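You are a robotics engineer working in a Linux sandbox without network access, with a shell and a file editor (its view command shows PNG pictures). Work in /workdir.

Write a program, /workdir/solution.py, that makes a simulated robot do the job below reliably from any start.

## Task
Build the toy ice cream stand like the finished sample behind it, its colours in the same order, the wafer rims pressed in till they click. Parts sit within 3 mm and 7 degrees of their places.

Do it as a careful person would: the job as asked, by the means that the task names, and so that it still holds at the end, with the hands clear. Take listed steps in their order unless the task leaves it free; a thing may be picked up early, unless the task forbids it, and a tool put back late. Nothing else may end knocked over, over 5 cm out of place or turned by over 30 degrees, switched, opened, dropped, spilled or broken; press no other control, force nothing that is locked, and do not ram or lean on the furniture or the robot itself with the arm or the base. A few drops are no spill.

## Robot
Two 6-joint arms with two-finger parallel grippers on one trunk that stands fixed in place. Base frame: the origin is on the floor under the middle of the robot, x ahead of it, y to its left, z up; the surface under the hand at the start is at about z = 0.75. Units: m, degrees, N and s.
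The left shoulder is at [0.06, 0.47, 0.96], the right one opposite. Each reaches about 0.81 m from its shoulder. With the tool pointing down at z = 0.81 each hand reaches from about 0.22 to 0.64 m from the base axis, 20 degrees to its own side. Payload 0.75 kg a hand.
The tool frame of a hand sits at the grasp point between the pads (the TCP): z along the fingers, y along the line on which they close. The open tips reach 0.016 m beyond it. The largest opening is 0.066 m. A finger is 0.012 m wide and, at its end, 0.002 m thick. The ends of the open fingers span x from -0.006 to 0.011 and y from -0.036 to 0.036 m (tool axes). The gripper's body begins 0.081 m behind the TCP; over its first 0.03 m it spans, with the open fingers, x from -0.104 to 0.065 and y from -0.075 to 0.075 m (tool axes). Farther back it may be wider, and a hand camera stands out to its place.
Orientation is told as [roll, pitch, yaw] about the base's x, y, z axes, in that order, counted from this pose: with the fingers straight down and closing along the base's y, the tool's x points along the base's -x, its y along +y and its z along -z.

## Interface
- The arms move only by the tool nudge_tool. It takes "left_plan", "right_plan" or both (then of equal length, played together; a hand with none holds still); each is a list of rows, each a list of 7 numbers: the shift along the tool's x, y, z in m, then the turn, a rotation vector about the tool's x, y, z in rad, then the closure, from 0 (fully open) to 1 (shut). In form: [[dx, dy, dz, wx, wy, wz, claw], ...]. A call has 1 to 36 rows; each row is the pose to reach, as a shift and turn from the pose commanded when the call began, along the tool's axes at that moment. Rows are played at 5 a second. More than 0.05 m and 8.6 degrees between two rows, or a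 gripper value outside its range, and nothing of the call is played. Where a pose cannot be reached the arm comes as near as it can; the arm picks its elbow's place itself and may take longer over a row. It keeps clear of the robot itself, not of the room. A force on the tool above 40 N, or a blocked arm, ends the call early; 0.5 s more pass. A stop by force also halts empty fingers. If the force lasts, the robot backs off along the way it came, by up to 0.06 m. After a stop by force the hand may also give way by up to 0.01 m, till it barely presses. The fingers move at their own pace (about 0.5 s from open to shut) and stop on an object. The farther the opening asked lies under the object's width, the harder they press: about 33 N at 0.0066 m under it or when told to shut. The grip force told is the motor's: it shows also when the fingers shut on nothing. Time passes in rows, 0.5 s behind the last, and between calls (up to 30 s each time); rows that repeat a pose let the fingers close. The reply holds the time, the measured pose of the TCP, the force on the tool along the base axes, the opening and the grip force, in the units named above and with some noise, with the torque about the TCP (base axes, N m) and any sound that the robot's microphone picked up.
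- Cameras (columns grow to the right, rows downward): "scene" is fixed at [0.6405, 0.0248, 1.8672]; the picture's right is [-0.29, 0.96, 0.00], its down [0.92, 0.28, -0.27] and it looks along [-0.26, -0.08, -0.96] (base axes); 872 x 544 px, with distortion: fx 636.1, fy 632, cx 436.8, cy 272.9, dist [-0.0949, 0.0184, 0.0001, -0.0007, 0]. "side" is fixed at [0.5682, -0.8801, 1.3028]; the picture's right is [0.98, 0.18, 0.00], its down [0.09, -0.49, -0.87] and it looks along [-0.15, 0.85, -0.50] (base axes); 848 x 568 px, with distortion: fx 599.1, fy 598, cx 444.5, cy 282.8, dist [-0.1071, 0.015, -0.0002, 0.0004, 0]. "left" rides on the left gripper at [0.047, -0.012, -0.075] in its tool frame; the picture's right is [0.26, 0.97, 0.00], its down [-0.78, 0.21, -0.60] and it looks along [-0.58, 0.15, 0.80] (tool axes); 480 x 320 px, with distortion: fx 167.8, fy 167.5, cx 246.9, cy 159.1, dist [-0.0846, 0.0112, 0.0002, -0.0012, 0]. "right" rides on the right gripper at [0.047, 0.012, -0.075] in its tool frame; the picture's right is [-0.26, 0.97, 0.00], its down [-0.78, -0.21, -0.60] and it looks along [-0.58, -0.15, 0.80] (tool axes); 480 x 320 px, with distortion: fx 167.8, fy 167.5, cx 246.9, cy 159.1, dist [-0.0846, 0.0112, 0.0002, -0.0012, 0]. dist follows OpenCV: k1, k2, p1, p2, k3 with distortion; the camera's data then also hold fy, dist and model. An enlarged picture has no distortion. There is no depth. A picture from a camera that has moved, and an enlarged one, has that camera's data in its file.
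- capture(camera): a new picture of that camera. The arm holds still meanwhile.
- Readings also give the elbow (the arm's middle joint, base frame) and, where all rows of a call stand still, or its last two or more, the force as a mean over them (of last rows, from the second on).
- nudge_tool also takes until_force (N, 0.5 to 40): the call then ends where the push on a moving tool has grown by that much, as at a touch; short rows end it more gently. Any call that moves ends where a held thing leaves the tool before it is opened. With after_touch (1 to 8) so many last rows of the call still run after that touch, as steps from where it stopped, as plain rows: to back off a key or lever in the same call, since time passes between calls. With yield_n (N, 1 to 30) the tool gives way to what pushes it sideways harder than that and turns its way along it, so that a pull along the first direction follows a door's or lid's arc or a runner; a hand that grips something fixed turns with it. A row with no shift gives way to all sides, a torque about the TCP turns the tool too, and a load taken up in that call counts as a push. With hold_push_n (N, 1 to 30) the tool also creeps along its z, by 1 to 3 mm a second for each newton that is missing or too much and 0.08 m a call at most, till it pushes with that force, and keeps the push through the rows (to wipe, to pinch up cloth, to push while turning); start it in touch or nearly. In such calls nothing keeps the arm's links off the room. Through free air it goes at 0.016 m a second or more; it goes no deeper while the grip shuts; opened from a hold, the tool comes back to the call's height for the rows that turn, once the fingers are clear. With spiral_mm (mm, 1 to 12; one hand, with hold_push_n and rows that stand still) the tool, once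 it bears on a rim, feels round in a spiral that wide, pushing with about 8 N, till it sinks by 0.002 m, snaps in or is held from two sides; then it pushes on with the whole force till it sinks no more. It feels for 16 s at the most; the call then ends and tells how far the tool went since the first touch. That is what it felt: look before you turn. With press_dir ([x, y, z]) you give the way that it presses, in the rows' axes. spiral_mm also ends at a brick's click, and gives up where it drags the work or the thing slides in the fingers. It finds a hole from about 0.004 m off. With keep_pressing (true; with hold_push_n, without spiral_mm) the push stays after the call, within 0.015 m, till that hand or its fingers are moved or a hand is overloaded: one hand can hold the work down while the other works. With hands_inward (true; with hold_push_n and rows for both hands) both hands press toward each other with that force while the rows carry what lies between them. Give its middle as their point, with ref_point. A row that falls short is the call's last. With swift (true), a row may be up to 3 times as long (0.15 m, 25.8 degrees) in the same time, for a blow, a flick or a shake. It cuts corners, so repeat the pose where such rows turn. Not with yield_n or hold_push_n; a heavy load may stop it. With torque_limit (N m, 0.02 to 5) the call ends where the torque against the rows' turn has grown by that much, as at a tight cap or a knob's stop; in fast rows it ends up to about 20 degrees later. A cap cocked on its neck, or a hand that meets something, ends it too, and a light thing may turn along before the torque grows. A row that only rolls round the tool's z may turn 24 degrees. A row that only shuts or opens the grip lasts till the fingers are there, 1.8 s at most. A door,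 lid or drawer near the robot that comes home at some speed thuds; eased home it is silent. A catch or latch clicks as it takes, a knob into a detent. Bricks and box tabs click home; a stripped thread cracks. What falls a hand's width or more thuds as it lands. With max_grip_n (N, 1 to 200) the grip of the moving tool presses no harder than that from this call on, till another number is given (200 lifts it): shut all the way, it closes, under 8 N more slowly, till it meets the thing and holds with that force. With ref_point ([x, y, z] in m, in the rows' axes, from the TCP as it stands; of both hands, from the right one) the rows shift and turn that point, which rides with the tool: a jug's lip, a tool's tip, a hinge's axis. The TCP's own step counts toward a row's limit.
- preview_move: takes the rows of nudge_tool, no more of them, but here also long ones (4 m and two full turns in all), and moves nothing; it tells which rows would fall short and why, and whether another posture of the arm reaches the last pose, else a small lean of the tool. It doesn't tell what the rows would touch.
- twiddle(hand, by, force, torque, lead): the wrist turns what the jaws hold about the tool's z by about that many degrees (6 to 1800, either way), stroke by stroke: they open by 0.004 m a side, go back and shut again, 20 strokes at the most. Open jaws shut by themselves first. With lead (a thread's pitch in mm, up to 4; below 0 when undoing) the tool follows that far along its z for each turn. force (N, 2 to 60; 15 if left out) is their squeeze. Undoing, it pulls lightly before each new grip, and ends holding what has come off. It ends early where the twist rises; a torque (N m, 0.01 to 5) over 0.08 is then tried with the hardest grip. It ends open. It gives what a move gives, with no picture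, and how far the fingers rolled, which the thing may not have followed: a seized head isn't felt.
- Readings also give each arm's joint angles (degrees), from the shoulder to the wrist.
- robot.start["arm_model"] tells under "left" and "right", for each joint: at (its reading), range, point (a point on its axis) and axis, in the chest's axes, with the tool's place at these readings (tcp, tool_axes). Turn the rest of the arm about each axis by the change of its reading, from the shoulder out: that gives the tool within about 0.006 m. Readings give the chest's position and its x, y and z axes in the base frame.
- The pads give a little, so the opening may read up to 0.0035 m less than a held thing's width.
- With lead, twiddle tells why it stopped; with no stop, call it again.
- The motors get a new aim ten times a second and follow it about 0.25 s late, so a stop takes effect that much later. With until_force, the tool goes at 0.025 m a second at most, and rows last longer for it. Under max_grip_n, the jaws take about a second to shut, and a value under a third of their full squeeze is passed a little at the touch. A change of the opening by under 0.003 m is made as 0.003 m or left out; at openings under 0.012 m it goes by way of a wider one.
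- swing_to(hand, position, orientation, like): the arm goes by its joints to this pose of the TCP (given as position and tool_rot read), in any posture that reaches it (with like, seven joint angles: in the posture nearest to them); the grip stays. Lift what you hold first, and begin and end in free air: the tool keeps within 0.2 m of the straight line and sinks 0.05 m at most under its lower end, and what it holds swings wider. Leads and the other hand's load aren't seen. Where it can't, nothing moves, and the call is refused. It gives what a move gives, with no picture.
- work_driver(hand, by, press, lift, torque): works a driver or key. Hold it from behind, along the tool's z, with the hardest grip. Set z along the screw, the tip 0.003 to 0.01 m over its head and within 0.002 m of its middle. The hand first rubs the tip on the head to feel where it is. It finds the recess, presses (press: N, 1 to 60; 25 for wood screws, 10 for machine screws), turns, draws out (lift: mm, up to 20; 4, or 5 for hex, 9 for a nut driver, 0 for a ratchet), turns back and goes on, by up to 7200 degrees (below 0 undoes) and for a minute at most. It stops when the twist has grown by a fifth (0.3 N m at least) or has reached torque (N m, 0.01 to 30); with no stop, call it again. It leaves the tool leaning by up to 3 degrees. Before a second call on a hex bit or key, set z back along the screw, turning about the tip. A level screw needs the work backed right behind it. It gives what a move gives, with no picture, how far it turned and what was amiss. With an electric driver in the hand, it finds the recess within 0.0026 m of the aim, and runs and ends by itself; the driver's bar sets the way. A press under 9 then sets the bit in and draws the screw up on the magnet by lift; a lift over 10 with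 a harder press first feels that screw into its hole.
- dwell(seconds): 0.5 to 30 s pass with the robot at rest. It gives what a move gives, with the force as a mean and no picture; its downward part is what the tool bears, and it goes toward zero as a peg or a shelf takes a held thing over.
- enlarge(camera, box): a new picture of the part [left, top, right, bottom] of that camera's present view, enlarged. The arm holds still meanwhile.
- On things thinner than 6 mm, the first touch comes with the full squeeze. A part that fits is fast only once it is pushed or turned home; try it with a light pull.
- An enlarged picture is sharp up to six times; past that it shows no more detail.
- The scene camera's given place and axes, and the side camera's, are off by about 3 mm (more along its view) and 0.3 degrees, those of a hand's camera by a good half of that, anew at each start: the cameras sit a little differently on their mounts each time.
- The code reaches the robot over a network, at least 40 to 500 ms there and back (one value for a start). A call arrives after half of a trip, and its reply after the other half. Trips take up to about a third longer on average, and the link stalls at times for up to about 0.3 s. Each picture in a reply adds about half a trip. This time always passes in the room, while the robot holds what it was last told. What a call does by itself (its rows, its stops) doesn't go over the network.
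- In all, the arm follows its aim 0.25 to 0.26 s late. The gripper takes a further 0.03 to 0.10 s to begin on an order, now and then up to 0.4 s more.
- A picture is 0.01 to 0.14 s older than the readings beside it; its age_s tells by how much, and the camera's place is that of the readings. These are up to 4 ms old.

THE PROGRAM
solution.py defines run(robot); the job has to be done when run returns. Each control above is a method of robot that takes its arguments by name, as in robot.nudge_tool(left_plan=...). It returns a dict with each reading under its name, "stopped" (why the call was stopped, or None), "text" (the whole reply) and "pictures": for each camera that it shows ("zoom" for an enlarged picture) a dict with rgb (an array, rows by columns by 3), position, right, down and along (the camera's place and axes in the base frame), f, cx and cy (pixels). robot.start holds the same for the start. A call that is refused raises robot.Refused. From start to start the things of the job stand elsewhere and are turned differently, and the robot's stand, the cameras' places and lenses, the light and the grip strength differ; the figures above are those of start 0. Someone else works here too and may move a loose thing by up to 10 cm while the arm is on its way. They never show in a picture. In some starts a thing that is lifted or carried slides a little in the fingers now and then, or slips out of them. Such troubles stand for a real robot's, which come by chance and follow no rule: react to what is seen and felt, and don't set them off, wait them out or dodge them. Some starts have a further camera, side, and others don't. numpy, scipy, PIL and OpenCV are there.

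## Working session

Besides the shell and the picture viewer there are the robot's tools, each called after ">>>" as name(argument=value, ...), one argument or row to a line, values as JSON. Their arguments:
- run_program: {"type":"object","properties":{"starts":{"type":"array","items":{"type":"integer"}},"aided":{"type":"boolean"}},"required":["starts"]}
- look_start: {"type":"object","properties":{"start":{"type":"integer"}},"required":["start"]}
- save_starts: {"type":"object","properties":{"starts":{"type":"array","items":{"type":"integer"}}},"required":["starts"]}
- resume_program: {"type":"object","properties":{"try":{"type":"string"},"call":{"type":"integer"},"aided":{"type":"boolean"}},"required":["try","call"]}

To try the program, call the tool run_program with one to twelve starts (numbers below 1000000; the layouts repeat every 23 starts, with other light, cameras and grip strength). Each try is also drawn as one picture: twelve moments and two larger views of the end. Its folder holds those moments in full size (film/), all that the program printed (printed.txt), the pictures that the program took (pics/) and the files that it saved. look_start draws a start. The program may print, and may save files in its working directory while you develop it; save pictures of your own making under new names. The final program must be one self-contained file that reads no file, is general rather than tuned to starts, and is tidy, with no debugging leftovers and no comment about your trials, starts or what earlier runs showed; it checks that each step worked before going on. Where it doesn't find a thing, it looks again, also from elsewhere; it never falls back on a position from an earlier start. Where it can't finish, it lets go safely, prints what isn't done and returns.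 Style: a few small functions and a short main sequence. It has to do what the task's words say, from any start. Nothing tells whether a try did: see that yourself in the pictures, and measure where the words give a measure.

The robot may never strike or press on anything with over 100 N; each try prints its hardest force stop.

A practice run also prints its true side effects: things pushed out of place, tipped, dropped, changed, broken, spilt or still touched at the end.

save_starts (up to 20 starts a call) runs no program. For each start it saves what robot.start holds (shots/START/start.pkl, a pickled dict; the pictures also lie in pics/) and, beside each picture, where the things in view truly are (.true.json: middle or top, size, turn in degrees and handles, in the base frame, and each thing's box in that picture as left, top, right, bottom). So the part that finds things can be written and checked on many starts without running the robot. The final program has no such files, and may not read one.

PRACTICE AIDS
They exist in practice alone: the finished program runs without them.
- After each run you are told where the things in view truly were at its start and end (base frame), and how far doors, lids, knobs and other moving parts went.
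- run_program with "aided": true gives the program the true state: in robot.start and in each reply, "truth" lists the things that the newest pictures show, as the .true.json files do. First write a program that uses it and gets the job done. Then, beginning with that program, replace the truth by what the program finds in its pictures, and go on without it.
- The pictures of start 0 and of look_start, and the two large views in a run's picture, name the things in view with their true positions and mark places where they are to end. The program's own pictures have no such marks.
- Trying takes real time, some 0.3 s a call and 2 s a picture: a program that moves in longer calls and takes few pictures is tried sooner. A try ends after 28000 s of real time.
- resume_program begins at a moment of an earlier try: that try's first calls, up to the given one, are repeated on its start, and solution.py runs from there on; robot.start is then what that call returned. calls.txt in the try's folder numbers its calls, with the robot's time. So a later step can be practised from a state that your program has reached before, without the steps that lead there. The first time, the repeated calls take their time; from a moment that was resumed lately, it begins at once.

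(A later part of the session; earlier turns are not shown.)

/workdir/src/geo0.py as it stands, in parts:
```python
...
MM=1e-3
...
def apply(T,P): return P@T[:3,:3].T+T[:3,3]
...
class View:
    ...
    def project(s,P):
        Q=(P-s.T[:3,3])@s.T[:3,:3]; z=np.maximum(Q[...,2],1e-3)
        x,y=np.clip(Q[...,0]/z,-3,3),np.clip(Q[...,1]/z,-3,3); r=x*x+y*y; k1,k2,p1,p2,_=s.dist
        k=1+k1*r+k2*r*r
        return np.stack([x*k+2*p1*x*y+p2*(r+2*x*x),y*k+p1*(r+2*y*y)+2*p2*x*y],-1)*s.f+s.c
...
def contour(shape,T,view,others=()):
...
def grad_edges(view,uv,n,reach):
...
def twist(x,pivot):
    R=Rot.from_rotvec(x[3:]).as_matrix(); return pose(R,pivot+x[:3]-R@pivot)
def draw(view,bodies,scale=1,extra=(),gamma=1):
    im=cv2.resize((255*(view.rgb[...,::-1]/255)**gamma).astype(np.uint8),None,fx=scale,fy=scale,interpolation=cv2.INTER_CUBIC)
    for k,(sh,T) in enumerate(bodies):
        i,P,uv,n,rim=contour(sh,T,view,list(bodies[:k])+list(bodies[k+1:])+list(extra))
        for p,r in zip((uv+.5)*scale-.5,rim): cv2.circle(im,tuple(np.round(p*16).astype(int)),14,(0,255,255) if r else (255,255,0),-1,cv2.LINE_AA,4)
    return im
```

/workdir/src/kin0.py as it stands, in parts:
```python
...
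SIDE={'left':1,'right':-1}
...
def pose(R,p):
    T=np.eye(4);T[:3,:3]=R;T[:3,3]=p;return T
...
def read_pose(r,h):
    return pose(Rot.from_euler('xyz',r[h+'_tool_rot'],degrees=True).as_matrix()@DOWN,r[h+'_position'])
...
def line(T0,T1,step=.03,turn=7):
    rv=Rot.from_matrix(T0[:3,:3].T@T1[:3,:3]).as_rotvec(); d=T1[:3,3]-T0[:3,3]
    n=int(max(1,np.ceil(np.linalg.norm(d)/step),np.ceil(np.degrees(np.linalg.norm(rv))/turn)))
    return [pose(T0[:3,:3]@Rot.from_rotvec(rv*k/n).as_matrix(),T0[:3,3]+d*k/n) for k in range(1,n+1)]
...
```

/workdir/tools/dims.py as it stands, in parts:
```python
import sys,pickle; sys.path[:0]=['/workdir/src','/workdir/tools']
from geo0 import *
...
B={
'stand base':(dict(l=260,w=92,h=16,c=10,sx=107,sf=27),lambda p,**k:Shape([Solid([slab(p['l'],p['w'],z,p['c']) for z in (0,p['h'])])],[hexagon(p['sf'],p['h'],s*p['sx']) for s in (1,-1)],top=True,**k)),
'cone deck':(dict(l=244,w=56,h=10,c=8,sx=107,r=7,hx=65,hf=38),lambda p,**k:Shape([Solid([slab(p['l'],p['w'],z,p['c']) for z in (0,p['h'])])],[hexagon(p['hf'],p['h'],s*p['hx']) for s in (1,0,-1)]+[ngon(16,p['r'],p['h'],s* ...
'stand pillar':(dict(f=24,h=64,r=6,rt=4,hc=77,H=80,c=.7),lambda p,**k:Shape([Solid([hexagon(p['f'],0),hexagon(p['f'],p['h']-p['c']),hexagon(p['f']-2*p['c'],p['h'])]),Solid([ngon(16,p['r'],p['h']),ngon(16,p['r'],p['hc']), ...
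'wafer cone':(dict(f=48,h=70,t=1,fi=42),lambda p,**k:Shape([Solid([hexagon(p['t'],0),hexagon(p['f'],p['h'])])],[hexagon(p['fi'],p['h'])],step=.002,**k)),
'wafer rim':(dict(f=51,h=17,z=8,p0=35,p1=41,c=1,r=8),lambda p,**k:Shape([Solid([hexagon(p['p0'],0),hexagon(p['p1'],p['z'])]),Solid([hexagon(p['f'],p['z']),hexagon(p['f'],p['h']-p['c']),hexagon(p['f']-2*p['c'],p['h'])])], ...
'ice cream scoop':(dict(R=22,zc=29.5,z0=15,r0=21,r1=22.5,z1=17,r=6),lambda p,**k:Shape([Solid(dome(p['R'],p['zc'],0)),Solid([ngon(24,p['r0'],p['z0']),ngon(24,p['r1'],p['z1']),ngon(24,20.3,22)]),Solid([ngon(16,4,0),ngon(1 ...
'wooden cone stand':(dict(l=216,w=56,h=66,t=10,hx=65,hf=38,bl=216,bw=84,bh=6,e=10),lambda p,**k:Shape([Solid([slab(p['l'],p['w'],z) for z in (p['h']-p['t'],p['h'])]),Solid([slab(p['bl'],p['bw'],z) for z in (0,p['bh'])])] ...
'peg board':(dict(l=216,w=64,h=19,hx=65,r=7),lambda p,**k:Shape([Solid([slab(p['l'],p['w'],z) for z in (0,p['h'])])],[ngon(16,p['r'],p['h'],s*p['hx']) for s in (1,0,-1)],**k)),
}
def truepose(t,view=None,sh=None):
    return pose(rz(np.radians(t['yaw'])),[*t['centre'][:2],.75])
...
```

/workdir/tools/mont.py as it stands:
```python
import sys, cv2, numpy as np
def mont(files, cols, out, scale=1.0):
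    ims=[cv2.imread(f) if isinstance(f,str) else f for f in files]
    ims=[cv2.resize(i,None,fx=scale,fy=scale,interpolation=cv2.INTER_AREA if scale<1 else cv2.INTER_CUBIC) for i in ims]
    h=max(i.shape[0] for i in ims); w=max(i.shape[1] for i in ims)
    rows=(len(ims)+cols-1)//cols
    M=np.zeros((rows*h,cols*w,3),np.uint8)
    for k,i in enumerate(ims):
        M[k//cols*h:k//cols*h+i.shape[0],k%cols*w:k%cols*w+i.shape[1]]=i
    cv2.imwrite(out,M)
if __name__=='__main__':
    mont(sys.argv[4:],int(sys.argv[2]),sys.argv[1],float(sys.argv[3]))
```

View /workdir/v/a.png

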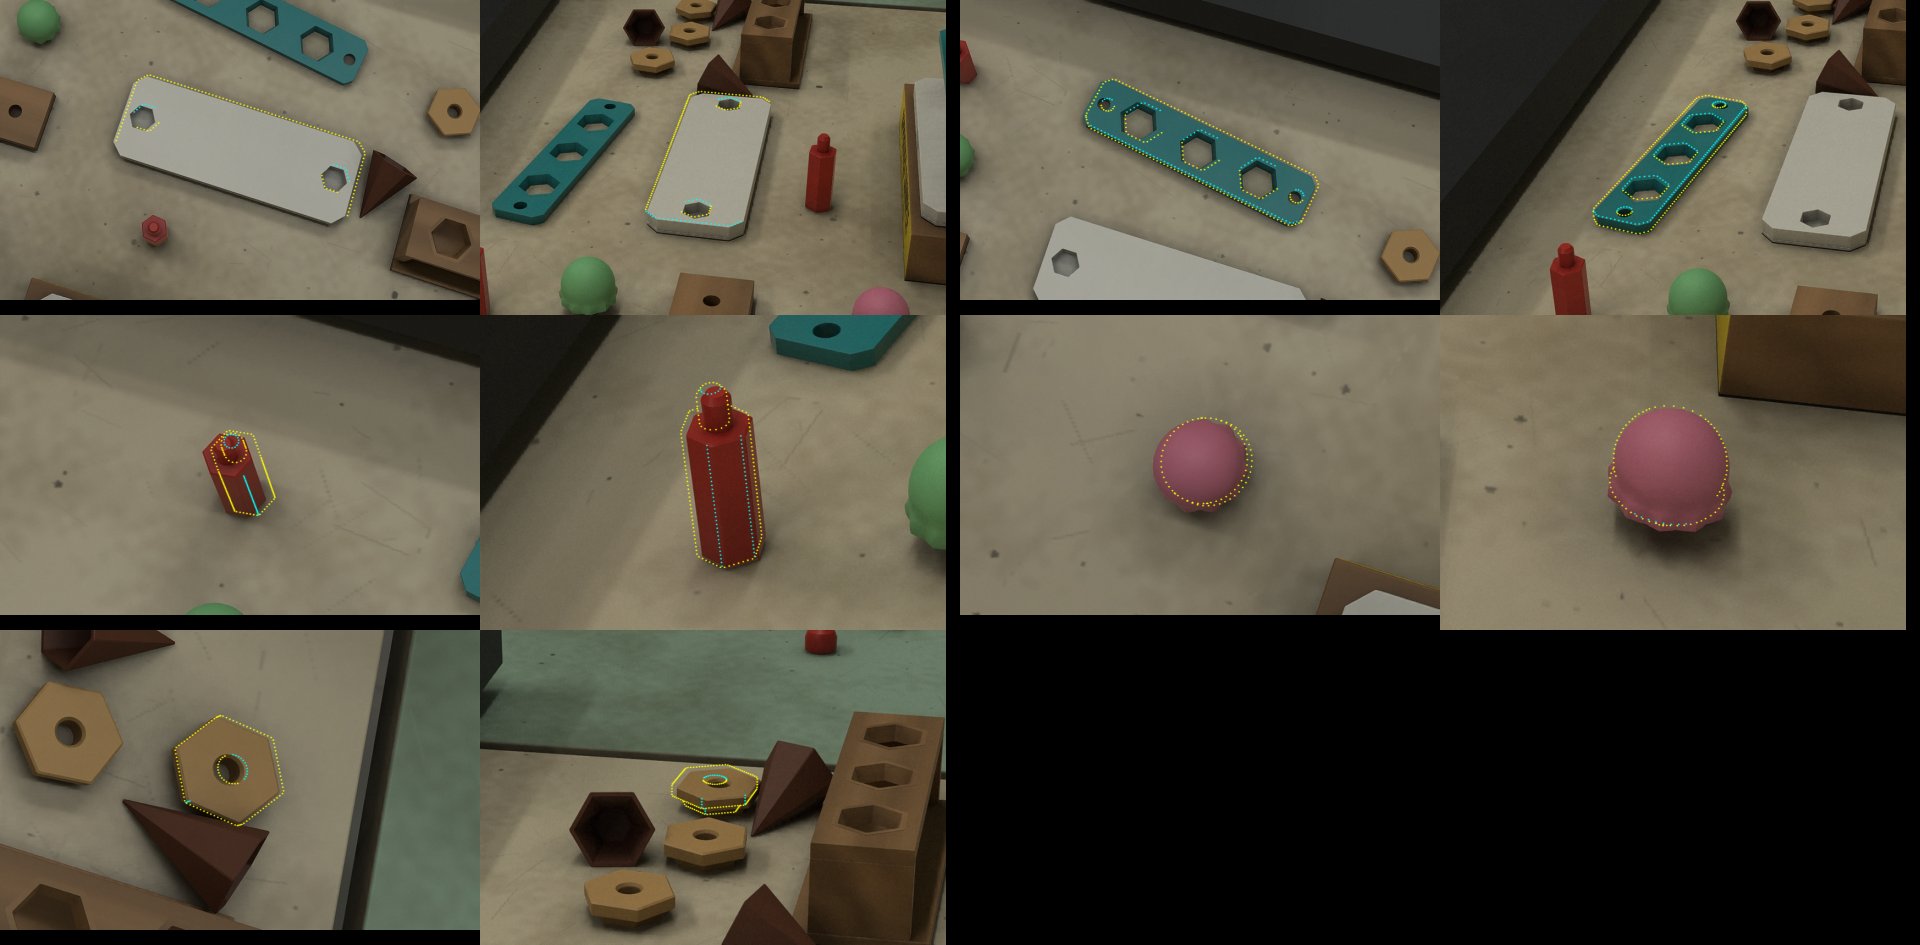

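```bash
cd /workdir; cat > tools/bundle.py <<'E'
import sys,pickle,json; sys.path[:0]=['/workdir/src','/workdir/tools']
from dims import *
P={n:dict(v[0]) for n,v in B.items()}
P['ice cream scoop'].update(r0=22,r1=23)
fixed={'stand base':['l','w','h'],'cone deck':['l','h'],'stand pillar':['H'],'wafer cone':[],'wafer rim':['h'],'ice cream scoop':['r'],'wooden cone stand':['h','e'],'peg board':['h']}
LIE=np.arctan(23.5/70)
def lying(c,az):
    R=rz(az)@ry(np.pi/2-LIE)@rz(np.pi/6); return pose(R,np.array(c)-R[:,2]*.035)
sets=[]
for s in (0,3):
    d=pickle.load(open(f'/workdir/runs/005_start{s}/data.pkl','rb'))
    objs=[]
    for k,t in enumerate(d['truth']):
        if t['name'] not in B: continue
        vs=[View(d['zooms'][2*k+j][2]) for j in (0,1)]
        T=truepose(t)
        if t['name']=='wafer cone':
            sh=B[t['name']][1](P[t['name']]); best=[]
            v=vs[0]; l=np.log(v.rgb+1); m=cv2.blur((l[...,0]-l[...,1]>.35).astype(np.float32),(9,9))
            for az in np.radians(np.arange(0,360,4)):
                T=lying(t['centre'],az); uv=v.project(apply(T,sh.P)).astype(int); best.append((m[uv[:,1],uv[:,0]].mean(),az))
            T=lying(t['centre'],max(best)[1]); print(t['yaw'],np.degrees(max(best)[1]))
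        objs.append(dict(n=t['name'],T=T,T0=T.copy(),vs=vs))
    sets.append(objs)
for objs in sets:
  for j in (0,1):
    for reach in (30,20,12,8,5,3,3):
        J=[];r=[]
        for o in objs:
            if o['n']=='wafer cone': continue
            v=o['vs'][j]; sh=B[o['n']][1](P[o['n']]); i,Q,uv,n,rim=contour(sh,o['T'],v)
            if not len(i): continue
            off,g=grad_edges(v,uv,n,reach); k=rim&(g>8); Q,uv,n,off=Q[k],uv[k],n[k],off[k]
            J.append(np.stack([((v.project(apply(twist(e*1e-5,v.T[:3,3]),Q))-uv)*n).sum(1)/1e-5 for e in np.eye(6)],1)); r.append(off)
        J=np.vstack(J);r=np.concatenate(r)
        x=least_squares(lambda x:np.r_[J@x-r,x/.003],np.zeros(6),loss='cauchy',f_scale=reach/4,x_scale=.001).x
        for o in objs: v=o['vs'][j]; v.T=np.linalg.inv(twist(x,v.T[:3,3]))@v.T
names=[(n,k) for n in P for k in P[n] if k not in fixed[n]]
allo=[o for objs in sets for o in objs]
for it,reach in enumerate((10,8,6,4,3,3,2,2,2)):
    S={n:B[n][1](P[n]) for n in P}
    dS={}
    for n,k in names:
        p=dict(P[n]);p[k]+=.01; dS[n,k]=(B[n][1](p,counts=S[n].counts).P-S[n].P)/.01
    NP=len(names)+6*len(allo)+24; H=np.zeros((NP,NP)); b=np.zeros(NP); res=[]
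    for si,objs in enumerate(sets):
        for o in objs:
            oi=len(names)+6*[id(a) for a in allo].index(id(o))
            for j,v in enumerate(o['vs']):
                i,Q,uv,n,rim=contour(S[o['n']],o['T'],v,[(S[a['n']],a['T']) for a in objs if a is not o])
                if not len(i): continue
                off,g=grad_edges(v,uv,n,reach); w=(g>5)/(1+(off/(reach/3))**2)**2*np.where(rim,1,.5)
                dd=lambda Q2,e:((v.project(Q2)-uv)*n).sum(1)/e
                J=np.zeros((len(i),NP))
                for a,(nn,k) in enumerate(names):
                    if nn==o['n']: J[:,a]=dd(Q+dS[nn,k][i]@o['T'][:3,:3].T*.01,.01)
                ci=NP-24+12*si+6*j
                for a,e in enumerate(np.eye(6)):
                    J[:,oi+a]=dd(apply(twist(e*1e-5,o['T'][:3,3]),Q),1e-5); J[:,ci+a]=dd(apply(twist(e*1e-5,v.T[:3,3]),Q),1e-5)
                H+=J.T@(J*w[:,None])/10; b+=J.T@(w*off)/10; res.append(off[g>5])
            sig=np.array([.0004,.0004,.00005,.001,.001,.006]) if o['n']!='wafer cone' else np.array([.003,.003,.0005,.02,.02,.1])
            e=np.r_[o['T0'][:3,3]-o['T'][:3,3],Rot.from_matrix(o['T0'][:3,:3]@o['T'][:3,:3].T).as_rotvec()]
            H[oi:oi+6,oi:oi+6]+=np.diag(1/sig**2); b[oi:oi+6]+=e/sig**2
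    H[np.arange(len(names)),np.arange(len(names))]+=1; H[np.arange(NP-24,NP),np.arange(NP-24,NP)]+=1/.003**2
    x=np.linalg.solve(H,b)
    for a,(n,k) in enumerate(names): P[n][k]+=x[a]
    for a,o in enumerate(allo): o['T']=twist(x[len(names)+6*a:][:6],o['T'][:3,3])@o['T']
    for si,objs in enumerate(sets):
        for o in objs:
            for j,v in enumerate(o['vs']): v.T=np.linalg.inv(twist(x[NP-24+12*si+6*j:][:6],v.T[:3,3]))@v.T
    print(reach,np.median(np.abs(np.concatenate(res))))
for n in P: print(n,{k:round(float(v),2) for k,v in P[n].items()})
ims=[];seen=set()
for o in allo[::-1]:
    if o['n'] in seen: continue
    seen.add(o['n'])
    for v in o['vs']:
        im=draw(v,[(B[o['n']][1](P[o['n']]),o['T'])]); uv=v.project(apply(o['T'],B[o['n']][1](P[o['n']]).P)); a=np.maximum(0,uv.min(0)-10).astype(int);b=(uv.max(0)+10).astype(int)
        im=im[a[1]:b[1],a[0]:b[0]]; s=480/max(im.shape[:2]); ims.append(cv2.resize(im,None,fx=s,fy=s))
mont(ims,4,'/workdir/v/a.png')
pickle.dump([[(o['n'],o['T']) for o in objs] for objs in sets],open('/workdir/v/poses.pkl','wb'))
for o in allo:
    if o['n']=='wafer cone': print(o['T'][:3,3]*1000,np.degrees(np.arccos(o['T'][2,2])))
E
time python3 tools/bundle.py
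```

```text
-136.0 164.0
-141.0 288.0
-21.0 76.0
-105.0 192.00000000000003
173.0 236.00000000000003
11.0 128.0
10 1.4011362493038177
8 0.6956996191293001
6 0.4795348048210144
4 0.36954690143465996
3 0.2978328876197338
3 0.2721072342246771
2 0.2260201247408986
2 0.21979059278964996
2 0.21307332441210747
stand base {'l': 260.0, 'w': 92.0, 'h': 16.0, 'c': 12.21, 'sx': 108.02, 'sf': 24.91}
cone deck {'l': 244.0, 'w': 55.64, 'h': 10.0, 'c': 8.06, 'sx': 107.96, 'r': 6.8, 'hx': 68.0, 'hf': 35.95}
stand pillar {'f': 23.77, 'h': 63.78, 'r': 6.01, 'rt': 4.06, 'hc': 76.98, 'H': 80.0, 'c': 0.67}
wafer cone {'f': 47.44, 'h': 69.45, 't': 1.6, 'fi': 42.05}
wafer rim {'f': 50.91, 'h': 17.0, 'z': 8.4, 'p0': 34.74, 'p1': 41.76, 'c': 0.96, 'r': 8.56}
ice cream scoop {'R': 22.6, 'zc': 28.97, 'z0': 14.35, 'r0': 21.93, 'r1': 23.28, 'z1': 15.75, 'r': 6.0}
wooden cone stand {'l': 216.0, 'w': 56.0, 'h': 66.0, 't': 10.0, 'hx': 65.0, 'hf': 38.0, 'bl': 216.0, 'bw': 84.0, 'bh': 6.0, 'e': 10.0}
peg board {'l': 216.0, 'w': 64.0, 'h': 19.0, 'hx': 65.0, 'r': 7.0}
[486.82 163.8  750.79] 71.58053346670846
[308.31 366.22 750.87] 71.43187625438516
[408.24 357.64 750.85] 71.53014462520579
[384.64 376.87 750.88] 71.49908353102202
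[643.52 278.68 750.77] 71.71851195650031
[477.38 119.87 750.78] 71.59190583420556
real	0m3.823s
user	0m5.394s
sys	0m0.454s
```

View /workdir/v/a.png

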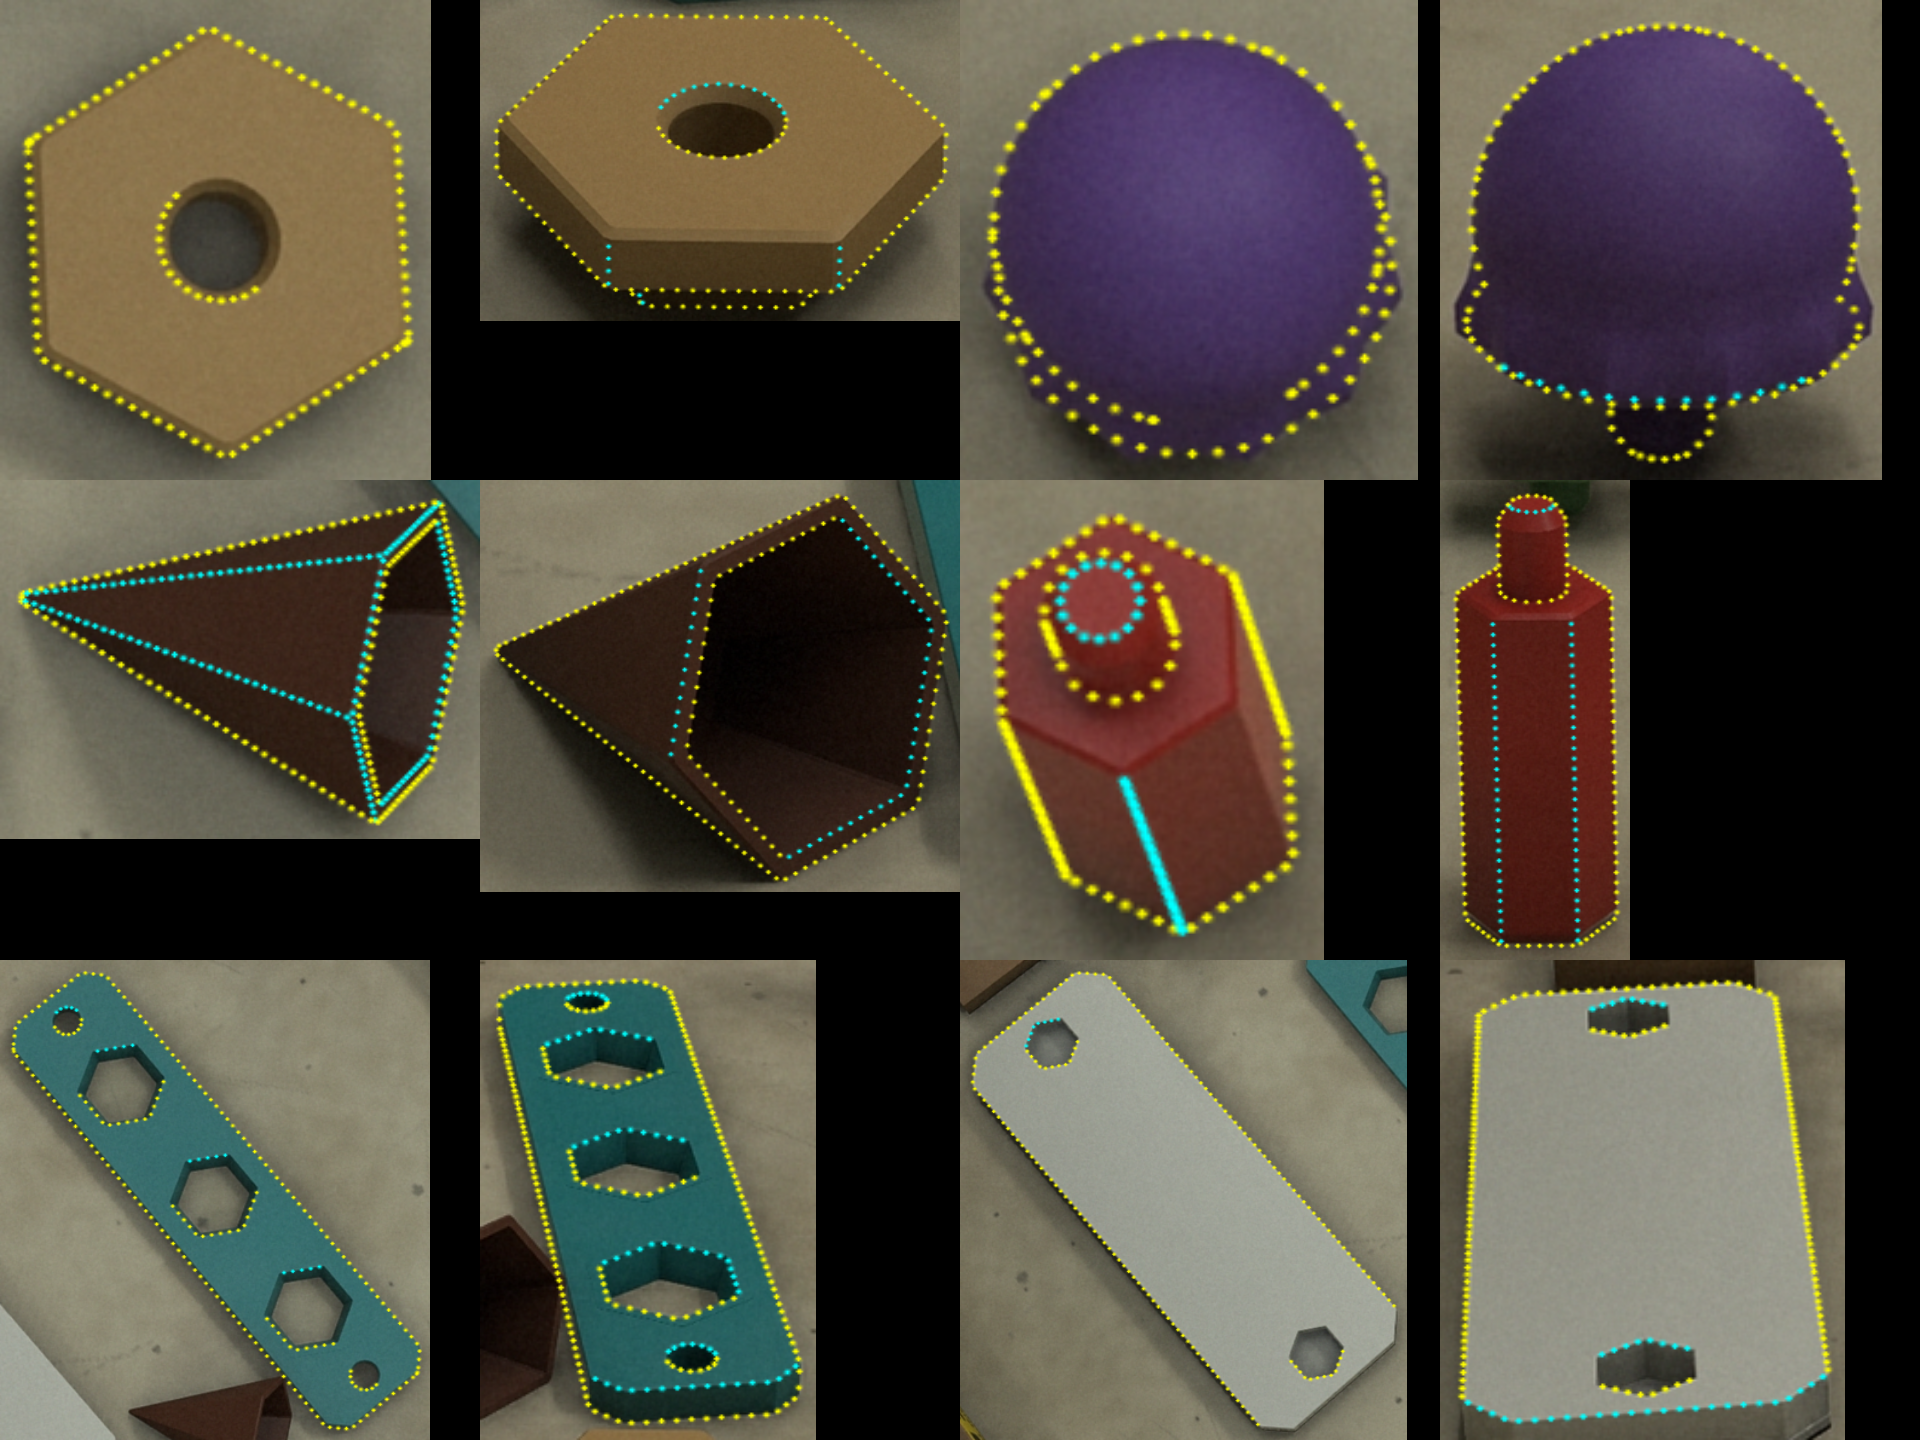

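```bash
cd /workdir
python3 - <<'E'
import sys,pickle; sys.path[:0]=['src','tools']
from geo0 import *
from mont import mont
ims=[]
d=pickle.load(open('runs/005_start0/data.pkl','rb'))
A=np.percentile([l['pic']['rgb'] for l in d['log'] if l['h']=='left'],70,axis=0)
im=cv2.resize((255*np.clip(A[...,::-1]/200,0,1)**.55).astype(np.uint8),None,fx=3,fy=3,interpolation=cv2.INTER_CUBIC)
for x in range(0,480,20): cv2.line(im,(x*3+1,0),(x*3+1,960),(0,200,0) if x%100 else (0,0,255),1) if x%100==0 else cv2.line(im,(x*3+1,240),(x*3+1,255),(0,0,255),1)
for y in range(0,320,100): cv2.line(im,(0,y*3+1),(1440,y*3+1),(0,0,255),1)
cv2.imwrite('v/a.png',im[240:])
# tip positions over the starts
for h in ('left','right'):
    out=[]
    for s in range(0,40,2):
        p=pickle.load(open(f'shots/{s}/start.pkl','rb'))['pictures'][h]
        ims.append(cv2.resize(p['rgb'][90:160,160:330,::-1],None,fx=2,fy=2)) if s<12 else 0
mont(ims,4,'v/b.png')
d=pickle.load(open('runs/006_start9/data.pkl','rb'))
for o in d[:3]: print(o[0],o[1]['f'],o[1]['position'],o[2]['right_position'],o[2]['right_tool_rot'],o[2]['right_finger_gap'])
E
```

```text
grip0_0 2151.6 [0.6321 0.8905 1.2151] [0.3996, -0.0504, 1.0126] [0.7, 1.2, 76.1] 0.066
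grip90_0 2151.6 [0.6321 0.8905 1.2151] [0.4006, -0.0494, 1.0105] [-1.3, 0.6, -13.4] 0.066
grip90_1 2151.6 [0.6321 0.8905 1.2151] [0.4001, -0.0493, 1.0103] [-1.3, 0.8, -13.4] 0.0
```

View /workdir/v/a.png

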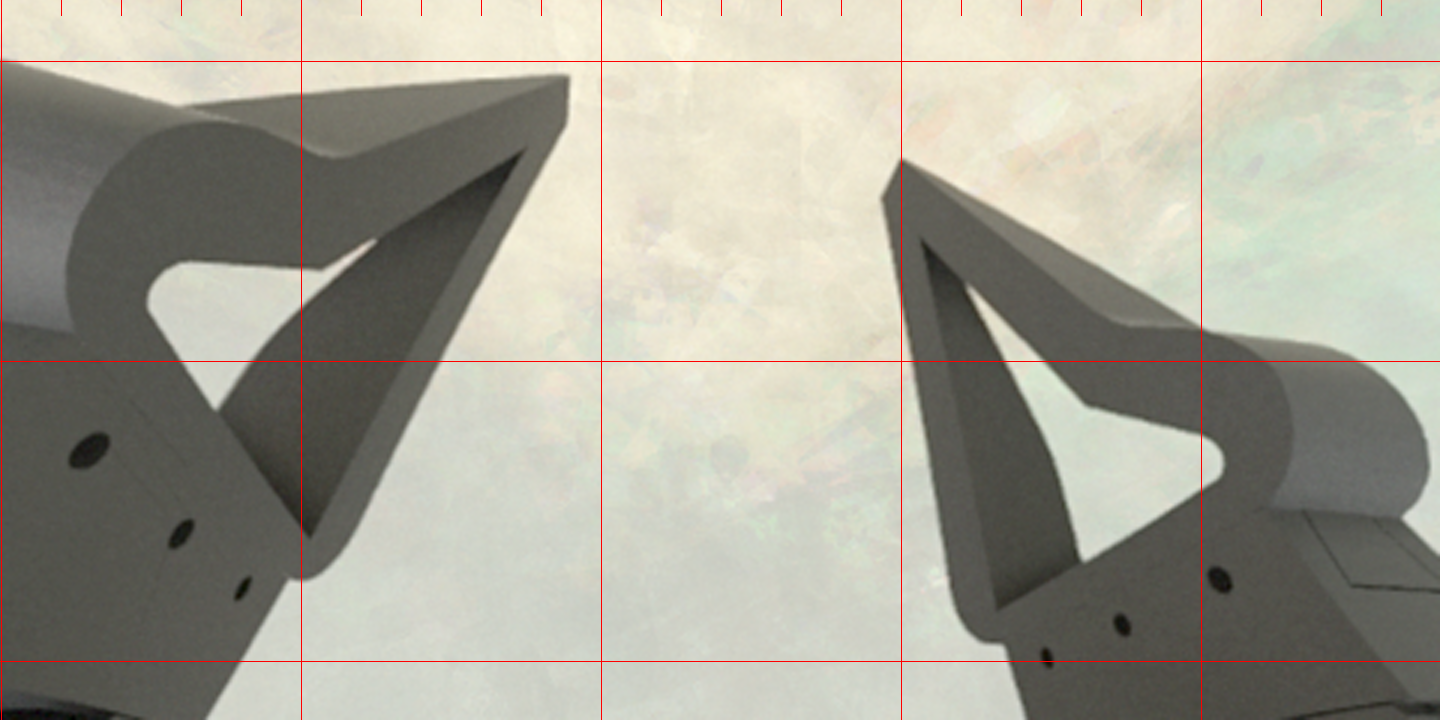

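```bash
cd /workdir; python3 - <<'E'
import sys,pickle; sys.path[:0]=['src','tools']
from geo0 import *
from mont import mont
from scipy.optimize import least_squares
np.set_printoptions(precision=1,suppress=True,linewidth=170)
d=pickle.load(open('runs/005_start0/data.pkl','rb'))
for h in SIDE:
    M=np.array([np.linalg.inv(read_pose(l['r'],h))@View(l['pic']).T for l in d['log'] if l['h']==h]); print(h,M.mean(0)[:3,3]*1000,M.std(0)[:3,3]*1000); print(np.round(M.mean(0)[:3,:3].T,4).tolist())
l=d['log'][0]; v=View(l['pic']); v.T=np.array([np.linalg.inv(read_pose(l['r'],'left'))@View(l['pic']).T for l in d['log'] if l['h']=='left']).mean(0)
for a,b in [((570,75),(903,158)),((567,125),(881,198)),((525,148),(920,237)),((311,537),(997,610)),((335,158),(1118,324)),((89,451),(1220,580)),((181,534),(1122,625)),((243,588),(1047,657)),((300,580),(990,643)),((66,280),(1294,440)),((210,120),(1205,332))]:
    f=lambda p:(np.array(p)+[-1,239])/3
    r=least_squares(lambda P:np.r_[v.project(P)-f(a),v.project(P*[1,-1,1])-f(b)],[0,-.03,0],x_scale=.01)
    print(r.x*1000,r.fun)
d=pickle.load(open('runs/006_start9/data.pkl','rb')); ims=[]
for o in d[:3]:
    v=View(o[1]); T=read_pose(o[2],'right'); im=(255*(v.rgb[...,::-1]/255)**.55).astype(np.uint8).copy()
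    for z in range(-200,21,20):
        for a in range(-120,121,20):
            P=np.array([0,a,z] if o[0]=='grip0_0' else [a,0,z])*MM
            cv2.circle(im,tuple(v.project(apply(T,P)).astype(int)),4 if a==0 or z==0 else 2,(0,0,255),-1)
    ims.append(im[:,100:760])
mont(ims,3,'v/a.png')
E
```

```text
left [ 47.  -12.5 -74.8] [0.4 0.3 0.2]
[[0.2558, 0.9667, -0.0002], [-0.7762, 0.2052, -0.5962], [-0.5763, 0.1527, 0.8028]]
right [ 47.3  12.8 -75.6] [0.6 0.5 0.2]
[[-0.2567, 0.9665, -0.0004], [-0.7753, -0.2062, -0.5969], [-0.577, -0.1529, 0.8023]]
[  2.9 -39.6  33.4] [-0.   0.1  0.  -0.1]
[ -9.9 -39.8  34.8] [ 0.  -0.  -0.   0.1]
[ -6.  -42.4  13.7] [-0.   0.1  0.  -0.1]
[-27.8 -47.5 -51.3] [-0.   0.1  0.  -0.2]
[ 15.6 -46.  -32.1] [-0.   0.2  0.1 -0.3]
[  6.3 -48.9 -59.2] [ 0.  -0.1 -0.   0.2]
[ -7.8 -48.6 -59.1] [ 0.  -0.2  0.   0.2]
[-21.7 -48.3 -59.1] [ 0.  -0.2  0.   0.3]
[-33.  -48.4 -54.6] [ 0.  -0.3 -0.   0.3]
[ 19.8 -48.  -54.1] [ 1.1 -5.4 -1.   8.4]
[ 19.3 -54.9 -35.2] [ 0.  -0.1 -0.   0.1]
```

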